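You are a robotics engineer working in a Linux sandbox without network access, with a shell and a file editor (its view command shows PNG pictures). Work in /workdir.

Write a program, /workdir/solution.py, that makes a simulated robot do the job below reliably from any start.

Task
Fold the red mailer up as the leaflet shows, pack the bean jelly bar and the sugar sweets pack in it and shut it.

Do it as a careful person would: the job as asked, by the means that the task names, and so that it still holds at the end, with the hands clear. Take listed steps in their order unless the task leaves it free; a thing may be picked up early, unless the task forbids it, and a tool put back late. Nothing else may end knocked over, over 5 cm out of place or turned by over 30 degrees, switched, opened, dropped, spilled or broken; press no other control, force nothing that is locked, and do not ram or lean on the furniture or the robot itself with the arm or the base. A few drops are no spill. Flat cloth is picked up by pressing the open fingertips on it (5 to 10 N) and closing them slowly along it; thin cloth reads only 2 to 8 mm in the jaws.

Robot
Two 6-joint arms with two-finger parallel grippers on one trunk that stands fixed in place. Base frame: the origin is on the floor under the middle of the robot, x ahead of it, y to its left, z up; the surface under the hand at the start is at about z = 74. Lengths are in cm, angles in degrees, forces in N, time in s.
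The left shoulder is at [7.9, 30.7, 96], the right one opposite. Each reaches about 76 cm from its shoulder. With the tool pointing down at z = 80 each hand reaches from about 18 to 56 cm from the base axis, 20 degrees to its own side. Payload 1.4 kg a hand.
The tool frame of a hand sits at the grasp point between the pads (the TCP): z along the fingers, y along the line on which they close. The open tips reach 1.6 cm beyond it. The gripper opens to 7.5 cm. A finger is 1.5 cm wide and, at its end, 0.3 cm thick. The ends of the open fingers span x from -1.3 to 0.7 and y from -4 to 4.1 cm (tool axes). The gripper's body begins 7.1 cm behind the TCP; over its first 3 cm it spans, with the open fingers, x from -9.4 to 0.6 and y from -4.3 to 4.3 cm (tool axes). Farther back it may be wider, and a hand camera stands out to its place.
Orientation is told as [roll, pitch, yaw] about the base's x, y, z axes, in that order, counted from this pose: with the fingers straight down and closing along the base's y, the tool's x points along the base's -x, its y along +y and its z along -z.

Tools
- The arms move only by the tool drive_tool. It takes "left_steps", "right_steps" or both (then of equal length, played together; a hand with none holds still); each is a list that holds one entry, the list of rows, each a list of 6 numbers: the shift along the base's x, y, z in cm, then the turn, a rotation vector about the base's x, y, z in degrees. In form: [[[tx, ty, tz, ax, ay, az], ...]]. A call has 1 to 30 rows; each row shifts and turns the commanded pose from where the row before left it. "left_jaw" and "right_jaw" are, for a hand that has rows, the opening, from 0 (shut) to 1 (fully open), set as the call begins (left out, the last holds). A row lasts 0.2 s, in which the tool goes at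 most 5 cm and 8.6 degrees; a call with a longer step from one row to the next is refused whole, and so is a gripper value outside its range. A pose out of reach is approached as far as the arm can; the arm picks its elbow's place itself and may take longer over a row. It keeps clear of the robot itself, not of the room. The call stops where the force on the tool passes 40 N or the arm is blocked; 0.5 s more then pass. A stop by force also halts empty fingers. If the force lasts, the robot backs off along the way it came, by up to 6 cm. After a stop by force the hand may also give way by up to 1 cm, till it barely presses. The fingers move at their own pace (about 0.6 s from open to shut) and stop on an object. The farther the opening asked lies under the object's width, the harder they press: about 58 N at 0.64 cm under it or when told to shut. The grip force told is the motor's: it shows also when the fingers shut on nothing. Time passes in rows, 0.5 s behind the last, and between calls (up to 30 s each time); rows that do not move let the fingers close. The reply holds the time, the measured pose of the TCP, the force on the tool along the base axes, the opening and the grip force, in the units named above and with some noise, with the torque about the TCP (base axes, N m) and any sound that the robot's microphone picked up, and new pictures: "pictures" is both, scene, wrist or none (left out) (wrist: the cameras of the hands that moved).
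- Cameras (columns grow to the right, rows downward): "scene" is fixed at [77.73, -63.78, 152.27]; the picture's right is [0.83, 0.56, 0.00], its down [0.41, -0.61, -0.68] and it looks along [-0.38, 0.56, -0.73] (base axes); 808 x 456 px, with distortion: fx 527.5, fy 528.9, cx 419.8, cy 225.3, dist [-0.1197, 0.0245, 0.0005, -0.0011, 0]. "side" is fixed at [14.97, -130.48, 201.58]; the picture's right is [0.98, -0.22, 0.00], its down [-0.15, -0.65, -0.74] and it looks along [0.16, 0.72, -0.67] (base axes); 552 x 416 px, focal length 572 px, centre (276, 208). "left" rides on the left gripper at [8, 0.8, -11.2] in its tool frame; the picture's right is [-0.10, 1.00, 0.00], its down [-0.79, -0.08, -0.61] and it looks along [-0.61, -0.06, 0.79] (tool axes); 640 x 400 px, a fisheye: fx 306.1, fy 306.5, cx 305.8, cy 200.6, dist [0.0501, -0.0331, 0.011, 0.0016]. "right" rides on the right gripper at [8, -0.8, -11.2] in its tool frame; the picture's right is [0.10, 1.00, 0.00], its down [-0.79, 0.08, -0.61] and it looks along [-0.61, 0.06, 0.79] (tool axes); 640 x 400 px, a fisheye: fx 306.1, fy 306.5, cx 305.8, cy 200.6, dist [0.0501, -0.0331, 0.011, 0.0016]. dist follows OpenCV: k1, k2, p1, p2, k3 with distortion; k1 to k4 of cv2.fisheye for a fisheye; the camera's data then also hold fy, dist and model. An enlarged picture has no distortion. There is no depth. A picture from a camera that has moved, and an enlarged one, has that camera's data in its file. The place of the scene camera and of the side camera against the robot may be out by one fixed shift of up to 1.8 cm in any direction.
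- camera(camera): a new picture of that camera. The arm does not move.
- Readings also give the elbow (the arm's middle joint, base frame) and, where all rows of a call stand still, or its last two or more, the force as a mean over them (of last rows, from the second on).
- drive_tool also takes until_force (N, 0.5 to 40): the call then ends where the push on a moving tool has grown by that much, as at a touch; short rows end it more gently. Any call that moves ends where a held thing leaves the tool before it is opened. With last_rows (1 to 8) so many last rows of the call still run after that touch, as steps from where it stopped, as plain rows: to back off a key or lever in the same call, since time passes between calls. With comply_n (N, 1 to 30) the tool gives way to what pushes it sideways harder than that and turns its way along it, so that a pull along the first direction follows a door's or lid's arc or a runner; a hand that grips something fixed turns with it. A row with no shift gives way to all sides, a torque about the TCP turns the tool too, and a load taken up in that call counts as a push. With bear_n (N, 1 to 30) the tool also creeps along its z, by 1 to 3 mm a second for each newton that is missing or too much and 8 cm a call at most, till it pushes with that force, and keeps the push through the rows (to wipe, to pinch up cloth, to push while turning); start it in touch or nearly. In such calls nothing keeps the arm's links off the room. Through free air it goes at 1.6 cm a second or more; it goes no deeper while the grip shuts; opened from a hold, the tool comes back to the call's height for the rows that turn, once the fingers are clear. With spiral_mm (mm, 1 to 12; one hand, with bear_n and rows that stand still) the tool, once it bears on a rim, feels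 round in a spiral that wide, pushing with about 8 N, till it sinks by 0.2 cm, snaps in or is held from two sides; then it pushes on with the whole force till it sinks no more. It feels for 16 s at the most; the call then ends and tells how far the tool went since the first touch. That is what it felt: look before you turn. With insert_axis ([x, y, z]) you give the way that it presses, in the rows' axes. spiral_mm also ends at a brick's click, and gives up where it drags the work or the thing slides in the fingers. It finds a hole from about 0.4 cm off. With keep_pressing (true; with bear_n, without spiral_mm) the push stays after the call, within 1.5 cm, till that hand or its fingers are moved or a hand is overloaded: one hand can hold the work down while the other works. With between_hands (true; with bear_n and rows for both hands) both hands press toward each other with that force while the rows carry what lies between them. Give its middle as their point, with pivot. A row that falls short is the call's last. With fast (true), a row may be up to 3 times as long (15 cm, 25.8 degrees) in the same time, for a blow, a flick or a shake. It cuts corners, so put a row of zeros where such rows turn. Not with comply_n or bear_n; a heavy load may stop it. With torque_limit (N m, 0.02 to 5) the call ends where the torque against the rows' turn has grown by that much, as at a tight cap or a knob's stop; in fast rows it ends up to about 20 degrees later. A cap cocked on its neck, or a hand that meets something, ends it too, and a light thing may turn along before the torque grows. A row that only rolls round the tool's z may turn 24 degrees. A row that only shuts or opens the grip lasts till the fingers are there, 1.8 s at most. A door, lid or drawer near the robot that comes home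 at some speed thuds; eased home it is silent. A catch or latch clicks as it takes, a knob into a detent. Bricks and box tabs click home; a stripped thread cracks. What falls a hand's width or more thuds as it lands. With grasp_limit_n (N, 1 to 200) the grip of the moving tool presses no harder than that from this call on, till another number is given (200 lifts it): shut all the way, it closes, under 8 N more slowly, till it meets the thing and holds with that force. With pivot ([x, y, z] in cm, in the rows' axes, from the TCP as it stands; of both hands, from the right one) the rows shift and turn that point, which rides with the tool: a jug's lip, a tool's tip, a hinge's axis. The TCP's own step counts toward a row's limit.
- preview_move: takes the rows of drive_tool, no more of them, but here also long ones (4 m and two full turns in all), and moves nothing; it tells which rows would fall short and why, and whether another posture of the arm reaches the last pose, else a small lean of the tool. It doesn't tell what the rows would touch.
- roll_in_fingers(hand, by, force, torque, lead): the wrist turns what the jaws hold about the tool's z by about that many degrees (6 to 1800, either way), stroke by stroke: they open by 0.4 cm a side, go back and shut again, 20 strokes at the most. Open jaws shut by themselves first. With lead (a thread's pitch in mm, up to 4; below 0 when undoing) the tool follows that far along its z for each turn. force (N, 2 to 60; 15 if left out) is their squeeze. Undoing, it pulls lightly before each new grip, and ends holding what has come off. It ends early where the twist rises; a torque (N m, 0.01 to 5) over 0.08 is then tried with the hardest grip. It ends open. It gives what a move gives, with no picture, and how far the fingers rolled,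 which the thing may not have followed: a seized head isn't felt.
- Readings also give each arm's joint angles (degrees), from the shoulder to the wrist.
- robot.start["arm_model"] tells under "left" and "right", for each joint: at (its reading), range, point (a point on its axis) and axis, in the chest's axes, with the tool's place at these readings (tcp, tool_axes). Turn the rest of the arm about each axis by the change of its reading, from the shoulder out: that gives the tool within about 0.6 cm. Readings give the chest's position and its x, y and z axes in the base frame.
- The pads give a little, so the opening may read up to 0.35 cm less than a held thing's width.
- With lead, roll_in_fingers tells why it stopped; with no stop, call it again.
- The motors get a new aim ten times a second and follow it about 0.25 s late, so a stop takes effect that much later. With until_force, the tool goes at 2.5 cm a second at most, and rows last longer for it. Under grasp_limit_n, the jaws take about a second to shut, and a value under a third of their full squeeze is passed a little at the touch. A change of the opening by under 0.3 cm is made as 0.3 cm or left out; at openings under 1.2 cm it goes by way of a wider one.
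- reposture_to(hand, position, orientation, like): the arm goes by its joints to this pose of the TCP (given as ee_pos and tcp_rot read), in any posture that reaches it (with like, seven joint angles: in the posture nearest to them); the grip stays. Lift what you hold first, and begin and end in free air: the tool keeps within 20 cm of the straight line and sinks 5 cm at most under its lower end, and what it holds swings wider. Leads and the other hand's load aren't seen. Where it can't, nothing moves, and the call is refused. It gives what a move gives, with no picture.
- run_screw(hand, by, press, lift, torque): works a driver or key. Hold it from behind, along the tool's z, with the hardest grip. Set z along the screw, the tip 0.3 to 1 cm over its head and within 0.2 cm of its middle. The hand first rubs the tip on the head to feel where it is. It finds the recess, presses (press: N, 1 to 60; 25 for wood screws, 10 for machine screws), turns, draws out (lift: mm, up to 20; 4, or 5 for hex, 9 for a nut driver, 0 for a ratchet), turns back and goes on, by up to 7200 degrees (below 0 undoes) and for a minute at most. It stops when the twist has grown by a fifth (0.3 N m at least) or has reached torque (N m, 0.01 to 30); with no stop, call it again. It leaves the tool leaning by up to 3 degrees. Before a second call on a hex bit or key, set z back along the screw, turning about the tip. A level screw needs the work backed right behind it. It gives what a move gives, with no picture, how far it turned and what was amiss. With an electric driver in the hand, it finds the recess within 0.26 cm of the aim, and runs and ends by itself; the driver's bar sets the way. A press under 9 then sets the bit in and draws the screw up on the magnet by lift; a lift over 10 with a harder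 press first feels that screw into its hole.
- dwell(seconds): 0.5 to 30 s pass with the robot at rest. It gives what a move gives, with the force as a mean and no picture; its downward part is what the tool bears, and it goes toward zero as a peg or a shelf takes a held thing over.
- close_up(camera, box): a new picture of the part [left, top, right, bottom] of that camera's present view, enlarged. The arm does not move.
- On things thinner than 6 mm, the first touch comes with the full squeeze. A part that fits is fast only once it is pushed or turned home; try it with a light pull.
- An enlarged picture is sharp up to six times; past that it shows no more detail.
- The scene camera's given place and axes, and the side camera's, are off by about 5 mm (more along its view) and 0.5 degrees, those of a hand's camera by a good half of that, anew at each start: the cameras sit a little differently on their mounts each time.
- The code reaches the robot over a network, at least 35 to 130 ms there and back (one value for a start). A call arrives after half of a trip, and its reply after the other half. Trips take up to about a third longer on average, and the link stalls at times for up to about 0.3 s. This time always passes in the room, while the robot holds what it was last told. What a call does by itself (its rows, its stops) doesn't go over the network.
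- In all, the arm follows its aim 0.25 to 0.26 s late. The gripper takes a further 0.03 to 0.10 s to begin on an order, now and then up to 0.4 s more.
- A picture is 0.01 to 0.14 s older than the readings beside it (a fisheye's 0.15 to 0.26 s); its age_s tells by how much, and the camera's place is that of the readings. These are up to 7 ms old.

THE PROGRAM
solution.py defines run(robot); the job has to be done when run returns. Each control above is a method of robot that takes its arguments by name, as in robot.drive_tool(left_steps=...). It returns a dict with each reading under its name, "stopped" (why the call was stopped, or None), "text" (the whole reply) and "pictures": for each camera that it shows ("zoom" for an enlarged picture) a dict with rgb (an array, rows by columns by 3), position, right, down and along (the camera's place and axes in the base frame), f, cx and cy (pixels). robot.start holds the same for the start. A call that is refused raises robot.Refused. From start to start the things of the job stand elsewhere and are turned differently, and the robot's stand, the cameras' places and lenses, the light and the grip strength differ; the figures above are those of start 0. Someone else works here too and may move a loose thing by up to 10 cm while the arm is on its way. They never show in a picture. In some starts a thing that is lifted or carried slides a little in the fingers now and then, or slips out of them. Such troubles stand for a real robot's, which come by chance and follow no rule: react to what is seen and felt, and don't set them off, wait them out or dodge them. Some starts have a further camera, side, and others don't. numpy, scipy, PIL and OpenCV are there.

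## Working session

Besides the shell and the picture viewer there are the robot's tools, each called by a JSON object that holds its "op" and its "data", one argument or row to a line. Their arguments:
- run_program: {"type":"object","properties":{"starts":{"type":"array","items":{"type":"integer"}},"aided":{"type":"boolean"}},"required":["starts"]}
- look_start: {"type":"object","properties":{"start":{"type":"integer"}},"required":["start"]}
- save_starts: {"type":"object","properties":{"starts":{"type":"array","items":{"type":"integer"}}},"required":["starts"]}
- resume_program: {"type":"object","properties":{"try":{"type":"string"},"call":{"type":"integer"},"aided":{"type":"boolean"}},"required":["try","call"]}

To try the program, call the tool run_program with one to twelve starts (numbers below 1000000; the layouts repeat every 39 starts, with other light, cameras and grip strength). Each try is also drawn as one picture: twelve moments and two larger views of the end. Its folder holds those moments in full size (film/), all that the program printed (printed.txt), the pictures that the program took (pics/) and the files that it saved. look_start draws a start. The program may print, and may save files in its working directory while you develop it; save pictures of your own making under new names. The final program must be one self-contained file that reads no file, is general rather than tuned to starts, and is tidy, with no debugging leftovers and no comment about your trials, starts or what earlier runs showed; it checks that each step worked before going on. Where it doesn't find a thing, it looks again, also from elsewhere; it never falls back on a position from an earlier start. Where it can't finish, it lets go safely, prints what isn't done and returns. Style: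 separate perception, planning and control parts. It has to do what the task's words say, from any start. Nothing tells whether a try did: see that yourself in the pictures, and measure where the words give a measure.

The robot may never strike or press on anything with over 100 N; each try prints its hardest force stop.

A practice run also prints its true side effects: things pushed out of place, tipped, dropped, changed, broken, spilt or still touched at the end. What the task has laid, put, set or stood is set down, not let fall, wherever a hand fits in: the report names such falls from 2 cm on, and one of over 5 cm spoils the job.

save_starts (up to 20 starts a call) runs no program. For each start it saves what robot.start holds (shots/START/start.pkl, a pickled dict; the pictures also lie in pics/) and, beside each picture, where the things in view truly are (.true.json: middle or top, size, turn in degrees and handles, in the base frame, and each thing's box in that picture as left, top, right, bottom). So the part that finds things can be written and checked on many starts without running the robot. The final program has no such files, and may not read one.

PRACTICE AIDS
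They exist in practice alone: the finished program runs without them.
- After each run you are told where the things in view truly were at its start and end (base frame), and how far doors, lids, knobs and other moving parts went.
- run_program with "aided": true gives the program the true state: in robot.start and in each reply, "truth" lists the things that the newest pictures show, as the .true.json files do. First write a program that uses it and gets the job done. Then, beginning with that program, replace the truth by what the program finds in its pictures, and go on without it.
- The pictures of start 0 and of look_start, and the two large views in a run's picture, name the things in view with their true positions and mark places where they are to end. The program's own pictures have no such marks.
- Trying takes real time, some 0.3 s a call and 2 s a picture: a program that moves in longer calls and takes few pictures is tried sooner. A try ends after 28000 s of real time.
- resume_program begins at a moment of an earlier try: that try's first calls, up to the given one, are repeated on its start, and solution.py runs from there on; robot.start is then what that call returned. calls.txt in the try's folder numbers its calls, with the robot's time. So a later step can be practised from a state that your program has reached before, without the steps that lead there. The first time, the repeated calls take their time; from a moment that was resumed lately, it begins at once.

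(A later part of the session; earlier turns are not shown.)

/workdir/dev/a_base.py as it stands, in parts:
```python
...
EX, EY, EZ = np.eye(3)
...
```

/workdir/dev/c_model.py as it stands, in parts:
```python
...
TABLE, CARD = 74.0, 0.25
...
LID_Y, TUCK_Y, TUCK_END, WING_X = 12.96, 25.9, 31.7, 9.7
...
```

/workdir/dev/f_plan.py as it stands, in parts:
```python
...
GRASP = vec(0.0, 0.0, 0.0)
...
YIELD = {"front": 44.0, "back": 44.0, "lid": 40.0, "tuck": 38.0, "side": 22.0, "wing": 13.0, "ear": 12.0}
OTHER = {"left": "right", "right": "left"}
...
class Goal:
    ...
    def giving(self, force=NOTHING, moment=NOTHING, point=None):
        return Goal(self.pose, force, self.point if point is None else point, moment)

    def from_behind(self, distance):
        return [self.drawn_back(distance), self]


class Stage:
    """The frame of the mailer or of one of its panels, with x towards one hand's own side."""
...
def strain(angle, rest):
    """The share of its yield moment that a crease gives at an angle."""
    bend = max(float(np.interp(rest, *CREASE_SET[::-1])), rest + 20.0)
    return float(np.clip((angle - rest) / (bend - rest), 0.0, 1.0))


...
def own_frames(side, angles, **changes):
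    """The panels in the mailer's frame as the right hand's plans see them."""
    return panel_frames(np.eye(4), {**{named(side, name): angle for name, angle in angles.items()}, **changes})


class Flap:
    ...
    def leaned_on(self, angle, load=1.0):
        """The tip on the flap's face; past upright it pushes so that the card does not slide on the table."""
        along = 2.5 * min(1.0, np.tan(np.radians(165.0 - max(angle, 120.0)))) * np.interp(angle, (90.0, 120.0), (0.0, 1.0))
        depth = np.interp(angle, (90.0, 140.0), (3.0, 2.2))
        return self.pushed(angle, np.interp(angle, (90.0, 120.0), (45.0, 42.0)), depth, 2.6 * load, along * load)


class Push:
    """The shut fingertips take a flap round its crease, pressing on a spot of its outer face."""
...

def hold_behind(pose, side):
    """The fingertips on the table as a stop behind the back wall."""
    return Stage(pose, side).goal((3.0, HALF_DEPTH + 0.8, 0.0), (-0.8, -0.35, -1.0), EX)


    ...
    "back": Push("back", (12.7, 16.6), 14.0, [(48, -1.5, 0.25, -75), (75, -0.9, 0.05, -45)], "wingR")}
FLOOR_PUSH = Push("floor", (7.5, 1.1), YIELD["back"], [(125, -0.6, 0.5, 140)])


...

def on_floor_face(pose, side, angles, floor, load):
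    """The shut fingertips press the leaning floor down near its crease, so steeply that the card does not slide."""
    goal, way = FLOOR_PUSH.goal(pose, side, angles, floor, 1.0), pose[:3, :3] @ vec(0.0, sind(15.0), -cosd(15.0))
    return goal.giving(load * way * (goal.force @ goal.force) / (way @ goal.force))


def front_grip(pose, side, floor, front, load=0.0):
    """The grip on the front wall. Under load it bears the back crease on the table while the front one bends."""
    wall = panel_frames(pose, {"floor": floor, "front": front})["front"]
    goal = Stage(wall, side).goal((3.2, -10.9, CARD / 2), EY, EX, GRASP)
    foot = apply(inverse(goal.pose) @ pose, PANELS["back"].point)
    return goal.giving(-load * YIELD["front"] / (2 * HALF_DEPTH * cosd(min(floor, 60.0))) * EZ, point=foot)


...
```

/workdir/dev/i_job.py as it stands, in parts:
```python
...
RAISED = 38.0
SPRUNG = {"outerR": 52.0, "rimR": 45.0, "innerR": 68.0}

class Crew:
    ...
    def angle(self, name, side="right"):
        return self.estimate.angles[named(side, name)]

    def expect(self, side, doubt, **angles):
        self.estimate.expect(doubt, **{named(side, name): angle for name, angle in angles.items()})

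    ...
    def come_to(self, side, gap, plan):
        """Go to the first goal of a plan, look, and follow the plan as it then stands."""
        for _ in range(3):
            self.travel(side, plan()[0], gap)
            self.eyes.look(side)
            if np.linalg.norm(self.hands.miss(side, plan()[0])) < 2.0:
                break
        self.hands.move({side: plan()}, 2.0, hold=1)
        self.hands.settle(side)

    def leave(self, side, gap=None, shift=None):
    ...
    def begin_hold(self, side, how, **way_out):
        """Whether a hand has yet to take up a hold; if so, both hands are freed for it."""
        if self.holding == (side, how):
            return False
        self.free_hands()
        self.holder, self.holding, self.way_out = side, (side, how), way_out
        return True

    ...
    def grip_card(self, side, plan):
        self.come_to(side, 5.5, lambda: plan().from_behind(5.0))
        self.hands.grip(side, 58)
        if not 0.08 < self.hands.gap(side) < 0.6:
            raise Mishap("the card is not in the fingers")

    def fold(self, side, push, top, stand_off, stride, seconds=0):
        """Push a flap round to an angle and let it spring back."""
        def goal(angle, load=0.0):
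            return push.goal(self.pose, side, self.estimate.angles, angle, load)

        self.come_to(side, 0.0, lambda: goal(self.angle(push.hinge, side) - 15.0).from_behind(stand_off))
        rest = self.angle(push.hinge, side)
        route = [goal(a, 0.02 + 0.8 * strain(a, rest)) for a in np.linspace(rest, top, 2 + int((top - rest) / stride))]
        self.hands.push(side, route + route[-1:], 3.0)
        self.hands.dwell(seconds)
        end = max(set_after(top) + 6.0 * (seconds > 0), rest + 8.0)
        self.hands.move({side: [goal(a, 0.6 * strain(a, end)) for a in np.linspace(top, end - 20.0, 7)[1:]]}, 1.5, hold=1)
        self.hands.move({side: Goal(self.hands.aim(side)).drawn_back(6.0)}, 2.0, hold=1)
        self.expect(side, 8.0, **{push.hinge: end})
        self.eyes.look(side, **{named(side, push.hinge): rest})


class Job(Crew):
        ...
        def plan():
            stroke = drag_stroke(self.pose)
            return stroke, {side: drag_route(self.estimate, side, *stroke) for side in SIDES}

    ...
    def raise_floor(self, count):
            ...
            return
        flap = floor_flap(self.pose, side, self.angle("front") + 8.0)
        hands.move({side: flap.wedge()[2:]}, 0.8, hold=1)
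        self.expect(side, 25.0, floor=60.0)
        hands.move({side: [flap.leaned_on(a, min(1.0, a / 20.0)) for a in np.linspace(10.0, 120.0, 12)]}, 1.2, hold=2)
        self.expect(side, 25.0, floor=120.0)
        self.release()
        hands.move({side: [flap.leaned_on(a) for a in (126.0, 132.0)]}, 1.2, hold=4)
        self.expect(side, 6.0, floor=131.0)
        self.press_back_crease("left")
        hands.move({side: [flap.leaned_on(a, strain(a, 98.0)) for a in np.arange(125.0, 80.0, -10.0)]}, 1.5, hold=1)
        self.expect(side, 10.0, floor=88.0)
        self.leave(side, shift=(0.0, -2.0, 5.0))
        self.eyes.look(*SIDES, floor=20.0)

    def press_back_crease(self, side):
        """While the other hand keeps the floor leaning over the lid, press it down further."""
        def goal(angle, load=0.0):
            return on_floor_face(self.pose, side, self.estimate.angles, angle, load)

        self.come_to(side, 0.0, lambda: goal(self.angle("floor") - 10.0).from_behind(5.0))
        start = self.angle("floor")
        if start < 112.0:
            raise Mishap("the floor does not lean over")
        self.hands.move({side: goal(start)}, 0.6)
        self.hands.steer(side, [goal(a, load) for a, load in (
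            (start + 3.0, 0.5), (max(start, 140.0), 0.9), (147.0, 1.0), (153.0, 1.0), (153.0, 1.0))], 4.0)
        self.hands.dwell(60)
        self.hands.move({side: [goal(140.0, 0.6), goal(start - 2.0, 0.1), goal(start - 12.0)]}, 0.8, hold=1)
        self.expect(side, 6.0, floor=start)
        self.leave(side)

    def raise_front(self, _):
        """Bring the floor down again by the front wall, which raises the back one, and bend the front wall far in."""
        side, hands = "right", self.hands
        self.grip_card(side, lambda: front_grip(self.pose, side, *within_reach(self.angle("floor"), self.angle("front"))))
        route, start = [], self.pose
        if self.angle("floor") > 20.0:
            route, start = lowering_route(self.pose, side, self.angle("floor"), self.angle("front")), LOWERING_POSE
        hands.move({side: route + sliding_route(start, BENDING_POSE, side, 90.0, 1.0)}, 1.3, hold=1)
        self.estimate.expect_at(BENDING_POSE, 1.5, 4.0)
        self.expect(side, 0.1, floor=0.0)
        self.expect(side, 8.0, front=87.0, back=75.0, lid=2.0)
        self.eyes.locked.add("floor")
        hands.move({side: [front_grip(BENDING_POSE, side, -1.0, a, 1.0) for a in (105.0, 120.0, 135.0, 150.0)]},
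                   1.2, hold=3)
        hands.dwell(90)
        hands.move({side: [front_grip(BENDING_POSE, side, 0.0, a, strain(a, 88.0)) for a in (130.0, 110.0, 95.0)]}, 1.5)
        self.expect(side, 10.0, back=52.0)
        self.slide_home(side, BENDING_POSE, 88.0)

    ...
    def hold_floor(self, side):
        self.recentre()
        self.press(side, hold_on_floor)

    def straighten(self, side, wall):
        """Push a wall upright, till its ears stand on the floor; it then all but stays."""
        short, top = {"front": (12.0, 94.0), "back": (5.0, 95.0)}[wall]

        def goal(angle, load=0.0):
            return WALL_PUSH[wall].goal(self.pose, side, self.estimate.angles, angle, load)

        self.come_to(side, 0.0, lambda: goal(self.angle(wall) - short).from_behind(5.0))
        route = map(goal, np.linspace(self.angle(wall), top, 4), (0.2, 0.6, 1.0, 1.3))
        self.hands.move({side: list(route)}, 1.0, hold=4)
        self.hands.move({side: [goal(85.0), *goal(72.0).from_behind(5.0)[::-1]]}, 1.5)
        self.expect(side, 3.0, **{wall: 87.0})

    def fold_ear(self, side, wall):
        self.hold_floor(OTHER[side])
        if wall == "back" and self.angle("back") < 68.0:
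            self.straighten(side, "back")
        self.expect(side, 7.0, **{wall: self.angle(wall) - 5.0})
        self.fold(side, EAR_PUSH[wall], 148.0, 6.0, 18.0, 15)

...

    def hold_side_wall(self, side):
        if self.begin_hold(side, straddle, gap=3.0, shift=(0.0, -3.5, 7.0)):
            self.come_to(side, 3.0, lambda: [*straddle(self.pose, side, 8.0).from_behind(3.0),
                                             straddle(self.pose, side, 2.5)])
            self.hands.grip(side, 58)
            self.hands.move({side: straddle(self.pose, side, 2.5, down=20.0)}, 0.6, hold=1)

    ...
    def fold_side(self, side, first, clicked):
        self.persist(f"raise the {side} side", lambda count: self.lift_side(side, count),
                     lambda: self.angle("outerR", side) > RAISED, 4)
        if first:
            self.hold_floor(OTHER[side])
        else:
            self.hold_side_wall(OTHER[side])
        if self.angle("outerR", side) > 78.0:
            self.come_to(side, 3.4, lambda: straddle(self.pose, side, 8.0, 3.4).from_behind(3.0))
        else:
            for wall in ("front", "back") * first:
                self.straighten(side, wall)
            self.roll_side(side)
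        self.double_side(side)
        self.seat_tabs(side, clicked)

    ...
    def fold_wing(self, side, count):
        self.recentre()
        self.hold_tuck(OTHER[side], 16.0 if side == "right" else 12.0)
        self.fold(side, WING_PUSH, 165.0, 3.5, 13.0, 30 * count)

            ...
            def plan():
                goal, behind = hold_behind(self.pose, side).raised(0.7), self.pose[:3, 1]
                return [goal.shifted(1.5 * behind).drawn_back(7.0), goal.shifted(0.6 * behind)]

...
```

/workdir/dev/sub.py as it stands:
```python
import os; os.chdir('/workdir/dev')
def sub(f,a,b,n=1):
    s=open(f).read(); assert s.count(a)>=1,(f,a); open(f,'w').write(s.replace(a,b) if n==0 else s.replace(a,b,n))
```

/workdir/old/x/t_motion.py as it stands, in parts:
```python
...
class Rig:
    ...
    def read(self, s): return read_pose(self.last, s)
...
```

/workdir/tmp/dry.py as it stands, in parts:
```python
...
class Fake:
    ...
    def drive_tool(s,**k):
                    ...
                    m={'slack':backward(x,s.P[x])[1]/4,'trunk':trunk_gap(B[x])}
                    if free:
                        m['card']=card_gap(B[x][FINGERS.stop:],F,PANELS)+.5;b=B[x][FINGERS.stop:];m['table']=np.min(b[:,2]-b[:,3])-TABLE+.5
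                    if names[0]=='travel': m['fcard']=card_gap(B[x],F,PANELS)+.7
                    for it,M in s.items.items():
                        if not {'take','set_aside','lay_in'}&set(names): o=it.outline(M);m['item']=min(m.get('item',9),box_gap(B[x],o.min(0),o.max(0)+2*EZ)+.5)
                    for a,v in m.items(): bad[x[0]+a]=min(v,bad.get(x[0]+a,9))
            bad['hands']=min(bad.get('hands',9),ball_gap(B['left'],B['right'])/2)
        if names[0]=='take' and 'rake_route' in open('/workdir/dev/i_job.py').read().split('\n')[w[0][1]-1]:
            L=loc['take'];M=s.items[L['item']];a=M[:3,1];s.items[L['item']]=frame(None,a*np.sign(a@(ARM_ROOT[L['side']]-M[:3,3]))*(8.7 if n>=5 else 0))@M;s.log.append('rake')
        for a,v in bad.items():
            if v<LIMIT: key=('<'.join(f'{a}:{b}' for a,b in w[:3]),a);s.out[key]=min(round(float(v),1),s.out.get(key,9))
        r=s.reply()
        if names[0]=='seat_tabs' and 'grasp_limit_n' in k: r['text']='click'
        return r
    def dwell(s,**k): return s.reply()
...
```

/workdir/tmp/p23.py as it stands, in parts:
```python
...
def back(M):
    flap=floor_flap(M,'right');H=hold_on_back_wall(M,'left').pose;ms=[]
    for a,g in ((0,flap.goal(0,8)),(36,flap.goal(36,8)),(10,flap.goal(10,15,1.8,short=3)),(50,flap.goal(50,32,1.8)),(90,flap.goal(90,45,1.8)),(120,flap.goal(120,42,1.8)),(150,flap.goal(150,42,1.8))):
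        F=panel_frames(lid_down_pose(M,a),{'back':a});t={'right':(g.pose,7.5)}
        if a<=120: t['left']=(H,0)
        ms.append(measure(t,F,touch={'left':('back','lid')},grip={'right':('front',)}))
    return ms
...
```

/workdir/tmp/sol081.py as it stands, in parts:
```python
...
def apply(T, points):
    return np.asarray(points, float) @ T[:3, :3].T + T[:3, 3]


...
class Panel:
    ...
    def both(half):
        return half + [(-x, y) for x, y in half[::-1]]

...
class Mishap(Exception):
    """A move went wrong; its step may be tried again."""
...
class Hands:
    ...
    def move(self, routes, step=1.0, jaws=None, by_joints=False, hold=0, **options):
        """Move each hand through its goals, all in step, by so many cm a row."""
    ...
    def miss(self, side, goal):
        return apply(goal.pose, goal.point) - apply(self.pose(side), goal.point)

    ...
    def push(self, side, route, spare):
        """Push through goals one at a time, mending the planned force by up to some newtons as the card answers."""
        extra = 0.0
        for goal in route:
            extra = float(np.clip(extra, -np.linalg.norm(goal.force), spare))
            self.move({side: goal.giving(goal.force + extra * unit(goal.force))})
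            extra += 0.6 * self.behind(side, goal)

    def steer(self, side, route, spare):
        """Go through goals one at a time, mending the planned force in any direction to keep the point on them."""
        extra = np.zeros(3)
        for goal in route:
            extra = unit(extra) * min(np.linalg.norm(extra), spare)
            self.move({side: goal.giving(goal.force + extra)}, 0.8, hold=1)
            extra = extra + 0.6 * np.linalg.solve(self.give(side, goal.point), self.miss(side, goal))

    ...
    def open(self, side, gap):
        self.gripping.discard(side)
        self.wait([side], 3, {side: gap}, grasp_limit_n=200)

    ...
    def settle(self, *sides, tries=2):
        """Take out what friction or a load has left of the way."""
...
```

```bash
cd /workdir; mkdir -p bak/081; cp dev/*.py bak/081/; cat > tmp/ed.py <<'E'
exec(open('/workdir/dev/sub.py').read())
J='/workdir/dev/i_job.py'; P='/workdir/dev/f_plan.py'
s=open(J).read()
a=s.index('    def press_back_crease'); b=s.index('    def raise_front')
s=s[:a]+s[b:]; open(J,'w').write(s)
sub(J,'''        self.expect(side, 6.0, floor=131.0)
        self.press_back_crease("left")
        hands.move({side: [flap.leaned_on(a, strain(a, 98.0)) for a in np.arange(125.0, 80.0, -10.0)]}, 1.5, hold=1)
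        self.expect(side, 10.0, floor=88.0)''','''        hands.dwell(60)
        hands.move({side: [flap.leaned_on(a, strain(a, 90.0)) for a in np.arange(125.0, 70.0, -10.0)]}, 1.5, hold=1)
        self.expect(side, 8.0, floor=78.0)''')
sub(J,'''        self.expect(side, 10.0, back=52.0)
''','''        self.expect(side, 6.0, back=56.0)
        self.expect(side, 4.0, front_earL=-12.0, front_earR=-12.0)
''')
s=open(P).read()
a=s.index('def on_floor_face'); b=s.index('def front_grip')
s=s[:a]+s[b:]; open(P,'w').write(s)
sub(P,'''FLOOR_PUSH = Push("floor", (7.5, 1.1), YIELD["back"], [(125, -0.6, 0.5, 140)])
''','')
sub(P,'''def hold_behind(pose, side):''','''def hold_on_lid(pose, side, angles, **changes):
    """The grip on the tuck flap from the side, with the jaws upright however far the lid leans back."""
    place = apply(own_frames(side, angles, **changes)["tuck"], (5.0, TUCK_END - 2.2, CARD / 2))
    return Stage(pose, side).goal(place, (-1.7, -0.03, -1.0), EX, GRASP)


def hold_behind(pose, side):''')
sub(J,'''    def hold_side_wall(self, side):''','''    def hold_walls_upright(self, side):
        """Stand the front wall up; then keep the back wall up by its lid, and bear down through both."""
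        if self.holding != (side, hold_on_lid):
            self.hold_floor(side)
            self.straighten(OTHER[side], "front")
            if self.angle("back") < 73.0:
                self.straighten(OTHER[side], "back")
        if self.begin_hold(side, hold_on_lid, gap=3.5):
            self.grip_card(side, lambda: hold_on_lid(self.pose, side, self.estimate.angles))
        goal = hold_on_lid(self.pose, side, self.estimate.angles, **UPRIGHT)
        self.hands.steer(side, [goal.giving(-down * EZ) for down in (2.0, 12.0, 12.0, 12.0)], 3.0)
        self.expect(side, 2.0, **UPRIGHT)

    def hold_side_wall(self, side):''')
sub(J,'''            self.hold_floor(OTHER[side])
        else:
            self.hold_side_wall(OTHER[side])''','''            self.hold_walls_upright(OTHER[side])
        else:
            self.hold_side_wall(OTHER[side])''')
sub(J,'''            for wall in ("front", "back") * first:
                self.straighten(side, wall)
''','')
sub(J,'''SPRUNG = {''','''UPRIGHT = {"back": 88.0, "lid": 4.0, "tuck": 0.0}
SPRUNG = {''')
sub(J,'''        self.hands.move({side: plan()}, 2.0, hold=1)
        self.hands.settle(side)
''','''        self.hands.move({side: plan()}, 1.3, hold=1)
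        self.hands.settle(side)
        if np.linalg.norm(self.hands.miss(side, plan()[-1])) > 1.3:
            raise Mishap("the hand is held up on its way in")
''')
sub(J,'''    def fold(self, side, push, top, stand_off, stride, seconds=0):''','''    def fold(self, side, push, short, top, stand_off, stride, seconds=0):''')
sub(J,'''goal(self.angle(push.hinge, side) - 15.0).from_behind(stand_off))''','''goal(self.angle(push.hinge, side) - short).from_behind(stand_off))''')
sub(J,'EAR_PUSH[wall], 148.0','EAR_PUSH[wall], 22.0, 148.0')
sub(J,'WING_PUSH, 165.0','WING_PUSH, 15.0, 165.0')
sub(J,'''        if wall == "back" and self.angle("back") < 68.0:''','''        if wall == "back" and self.angle("back") < 73.0:''')
sub(J,'''        self.expect(side, 3.0, **{wall: 87.0})''','''        self.expect(side, 3.0, **{wall: rest})''')
sub(J,'''        short, top = {"front": (12.0, 94.0), "back": (5.0, 95.0)}[wall]''','''        short, rest = {"front": (12.0, 88.0), "back": (5.0, 78.0)}[wall]''')
sub(J,'''np.linspace(self.angle(wall), top, 4)''','''np.linspace(self.angle(wall), 94.0, 4)''')
sub(J,'''[goal(85.0), *goal(72.0).from_behind(5.0)[::-1]]''','''[goal(rest - 2.0), *goal(rest - 12.0).from_behind(5.0)[::-1]]''')
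sub(J,'''"""Push a wall upright, till its ears stand on the floor; it then all but stays."""''','''"""Push a wall upright; it then springs back only as far as its crease's set lets it."""''')
E
python3 tmp/ed.py; grep -n 'come_to' dev/i_job.py | cut -c1-170; cat tmp/dry.py | head -70
```

```text
57:    def come_to(self, side, gap, plan):
111:            self.come_to(side, 0.0, lambda: place(self.pose, side).raised(0.7).from_behind(5.0))
116:        self.come_to(side, 5.5, lambda: plan().from_behind(5.0))
126:        self.come_to(side, 0.0, lambda: goal(self.angle(push.hinge, side) - short).from_behind(stand_off))
284:            self.come_to(side, OPENING,
292:        self.come_to(side, OPENING, lambda: floor_flap(self.pose, side, self.angle("front")).wedge()[:2])
361:        self.come_to(side, 0.0, lambda: goal(self.angle(wall) - short).from_behind(5.0))
390:            self.come_to(side, side_flap(self.pose, side).gap,
399:        self.come_to(side, OPENING, lambda: [under_side(self.pose, side, x, z) for x, z in ((26.0, 2.0), (25.3, 0.7))])
430:            self.come_to(side, 3.0, lambda: [*straddle(self.pose, side, 8.0).from_behind(3.0),
445:        self.come_to(side, OPENING, lambda: routes()[0][0].from_behind(4.0))
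496:            self.come_to(side, 3.4, lambda: straddle(self.pose, side, 8.0, 3.4).from_behind(3.0))
598:        self.come_to(side, 0.0, lambda: goal(self.angle("lid"), -14.0, 0.0).from_behind(4.0))
616:            self.come_to(side, 0.0, plan)
632:        self.come_to(side, 0.0, near)
651:            self.come_to(side, PINCH, lambda: pinch(self.angle("lid"), self.angle("tuck") - 14.0).from_behind(3.0))
660:            self.come_to(side, PINCH, lambda: on_lid(self.pose, side, self.estimate.angles, self.angle("lid") - 5.0,
# dry run against a fake robot that follows its commands, with eyes that believe what is expected
import sys,os,pickle,glob,json,time
os.chdir('/workdir/tmp')
F="a_base.py b_kin.py c_model.py d_shape.py e_track.py f_plan.py g_hands.py h_eyes.py i_job.py".split()
for f in F: exec(compile(open('/workdir/dev/'+f).read(),f,'exec'))
LIMIT=1.2
class Fake:
    class Refused(Exception): pass
    def __init__(s,n):
        s.start=pickle.load(open(f'/workdir/shots/{n}/start.pkl','rb'));T={};s.n=0
        for f in glob.glob(f'/workdir/shots/{n}/pics/*.true.json'):
            for t in json.load(open(f))['things']: T[t['name']]=t
        s.T=T;s.P={x:read_pose(s.start,x) for x in SIDES};s.g={x:7.5 for x in SIDES};s.rows=0;s.out={};s.log=[]
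        s.items={i:flat_pose(*T[i.name]['centre'][:2],TABLE,T[i.name]['yaw']) for i in (BAR,PACK)};s.held={}
    def reply(s,**k):
        r=dict(stopped=None,text='',t=0,**k);s.n+=1
        for x in SIDES:
            T=forward(x,JOB.hands.rest[x])[0]
            r[x+'_ee_pos']=T[:3,3];r[x+'_tcp_rot']=Rotation.from_matrix(T[:3,:3]@TOOL_DOWN.T).as_euler('xyz',degrees=True)
            r[x+'_joint angles']=np.insert(JOB.hands.rest[x],2,0);r[x+'_finger_gap']=s.g[x]
        return r
    def drive_tool(s,**k):
        H=JOB.hands;est=H.estimate;bad={}
        f=sys._getframe(1);w=[];loc={}
        while f and f.f_code.co_name!='<module>':
            if f.f_code.co_filename=='i_job.py' and f.f_code.co_name not in('<lambda>','persist','run'): w.append((f.f_code.co_name,f.f_lineno));loc[f.f_code.co_name]=f.f_locals
            f=f.f_back
        names=[a for a,_ in w]
        n=max(len(k.get(x+'_steps',[[]])[0]) for x in SIDES);s.rows+=n
        for x in SIDES:
            if x+'_jaw' in k:
                s.g[x]=7.5*k[x+'_jaw']
                if s.g[x]==0 and 'grasp_limit_n' in k:
                    if names[0]=='take': it=loc['take']['item'];s.g[x]=it.size[1];s.held[x]=(it,inverse(s.P[x])@s.items[it])
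                    else: s.g[x]={'grip_card':.25,'clamp_ears':.4}.get(names[0],.9)
                elif x in s.held: it,rel=s.held.pop(x);M=s.P[x]@rel;s.items[it]=flat_pose(M[0,3],M[1,3],TABLE,heading(M[:3,0]))
        F=est.frames();free=not any(np.any(H.lead[x]) for x in SIDES if x+'_steps' in k)
        for i in range(n):
            B={}
            for x in SIDES:
                if x+'_steps' in k:
                    row=k[x+'_steps'][0][i]
                    assert np.linalg.norm(row[:3])<5 and np.linalg.norm(row[3:])<8.6,(row,w)
                    s.P[x]=frame(rotvec(row[3:])@s.P[x][:3,:3],s.P[x][:3,3]+row[:3])
                B[x]=robot_balls(x,s.P[x] if x+'_steps' in k else H.aim(x),s.g[x])
                if x+'_steps' in k:
                    m={'slack':backward(x,s.P[x])[1]/4,'trunk':trunk_gap(B[x])}
                    if free:
                        m['card']=card_gap(B[x][FINGERS.stop:],F,PANELS)+.5;b=B[x][FINGERS.stop:];m['table']=np.min(b[:,2]-b[:,3])-TABLE+.5
                    if names[0]=='travel': m['fcard']=card_gap(B[x],F,PANELS)+.7
                    for it,M in s.items.items():
                        if not {'take','set_aside','lay_in'}&set(names): o=it.outline(M);m['item']=min(m.get('item',9),box_gap(B[x],o.min(0),o.max(0)+2*EZ)+.5)
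                    for a,v in m.items(): bad[x[0]+a]=min(v,bad.get(x[0]+a,9))
            bad['hands']=min(bad.get('hands',9),ball_gap(B['left'],B['right'])/2)
        if names[0]=='take' and 'rake_route' in open('/workdir/dev/i_job.py').read().split('\n')[w[0][1]-1]:
            L=loc['take'];M=s.items[L['item']];a=M[:3,1];s.items[L['item']]=frame(None,a*np.sign(a@(ARM_ROOT[L['side']]-M[:3,3]))*(8.7 if n>=5 else 0))@M;s.log.append('rake')
        for a,v in bad.items():
            if v<LIMIT: key=('<'.join(f'{a}:{b}' for a,b in w[:3]),a);s.out[key]=min(round(float(v),1),s.out.get(key,9))
        r=s.reply()
        if names[0]=='seat_tabs' and 'grasp_limit_n' in k: r['text']='click'
        return r
    def dwell(s,**k): return s.reply()
def _look(self,*sides,**rival): FK.pics+=len(sides)+len(self.fixed);FK.looks+=1
def _search(self,*a,**k): m=FK.T['red mailer'];self.estimate.pose=flat_pose(*m['centre'][:2],TABLE,m['yaw'])
def _find(self,item,*a,**k): FK.pics+=1;self.places[item]=FK.items[item];return FK.items[item]
Eyes.look,Eyes.search,Eyes.find,Eyes.tune=_look,_search,_find,lambda *a:None
_J=Job.__init__
def _init(self,robot):
    global JOB;JOB=self;_J(self,robot)
Job.__init__=_init
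```

```bash
cd /workdir; ls; ls dev; wc -l dev/*.py; ls runs | tail -8; df -h /workdir | tail -1
```

```text
__pycache__
bak
dev
old
pics
runs
shots
solution.py
start0
tmp
a_base.py
b_kin.py
c_model.py
d_shape.py
e_track.py
f_plan.py
g_hands.py
h_eyes.py
i_job.py
lib.py
mk.sh
mont.py
sub.py
v.sh
z_hook.py
   154 dev/a_base.py
    81 dev/b_kin.py
    99 dev/c_model.py
    99 dev/d_shape.py
   378 dev/e_track.py
   504 dev/f_plan.py
   210 dev/g_hands.py
    67 dev/h_eyes.py
   688 dev/i_job.py
    31 dev/lib.py
    12 dev/mont.py
     3 dev/sub.py
   175 dev/z_hook.py
  2501 total
080_start20
080_start27
080_start35
080_start9
081_start0
081_start13
081_start27
082_start0
/dev/vda        252G  5.7G   76G   8% /
```

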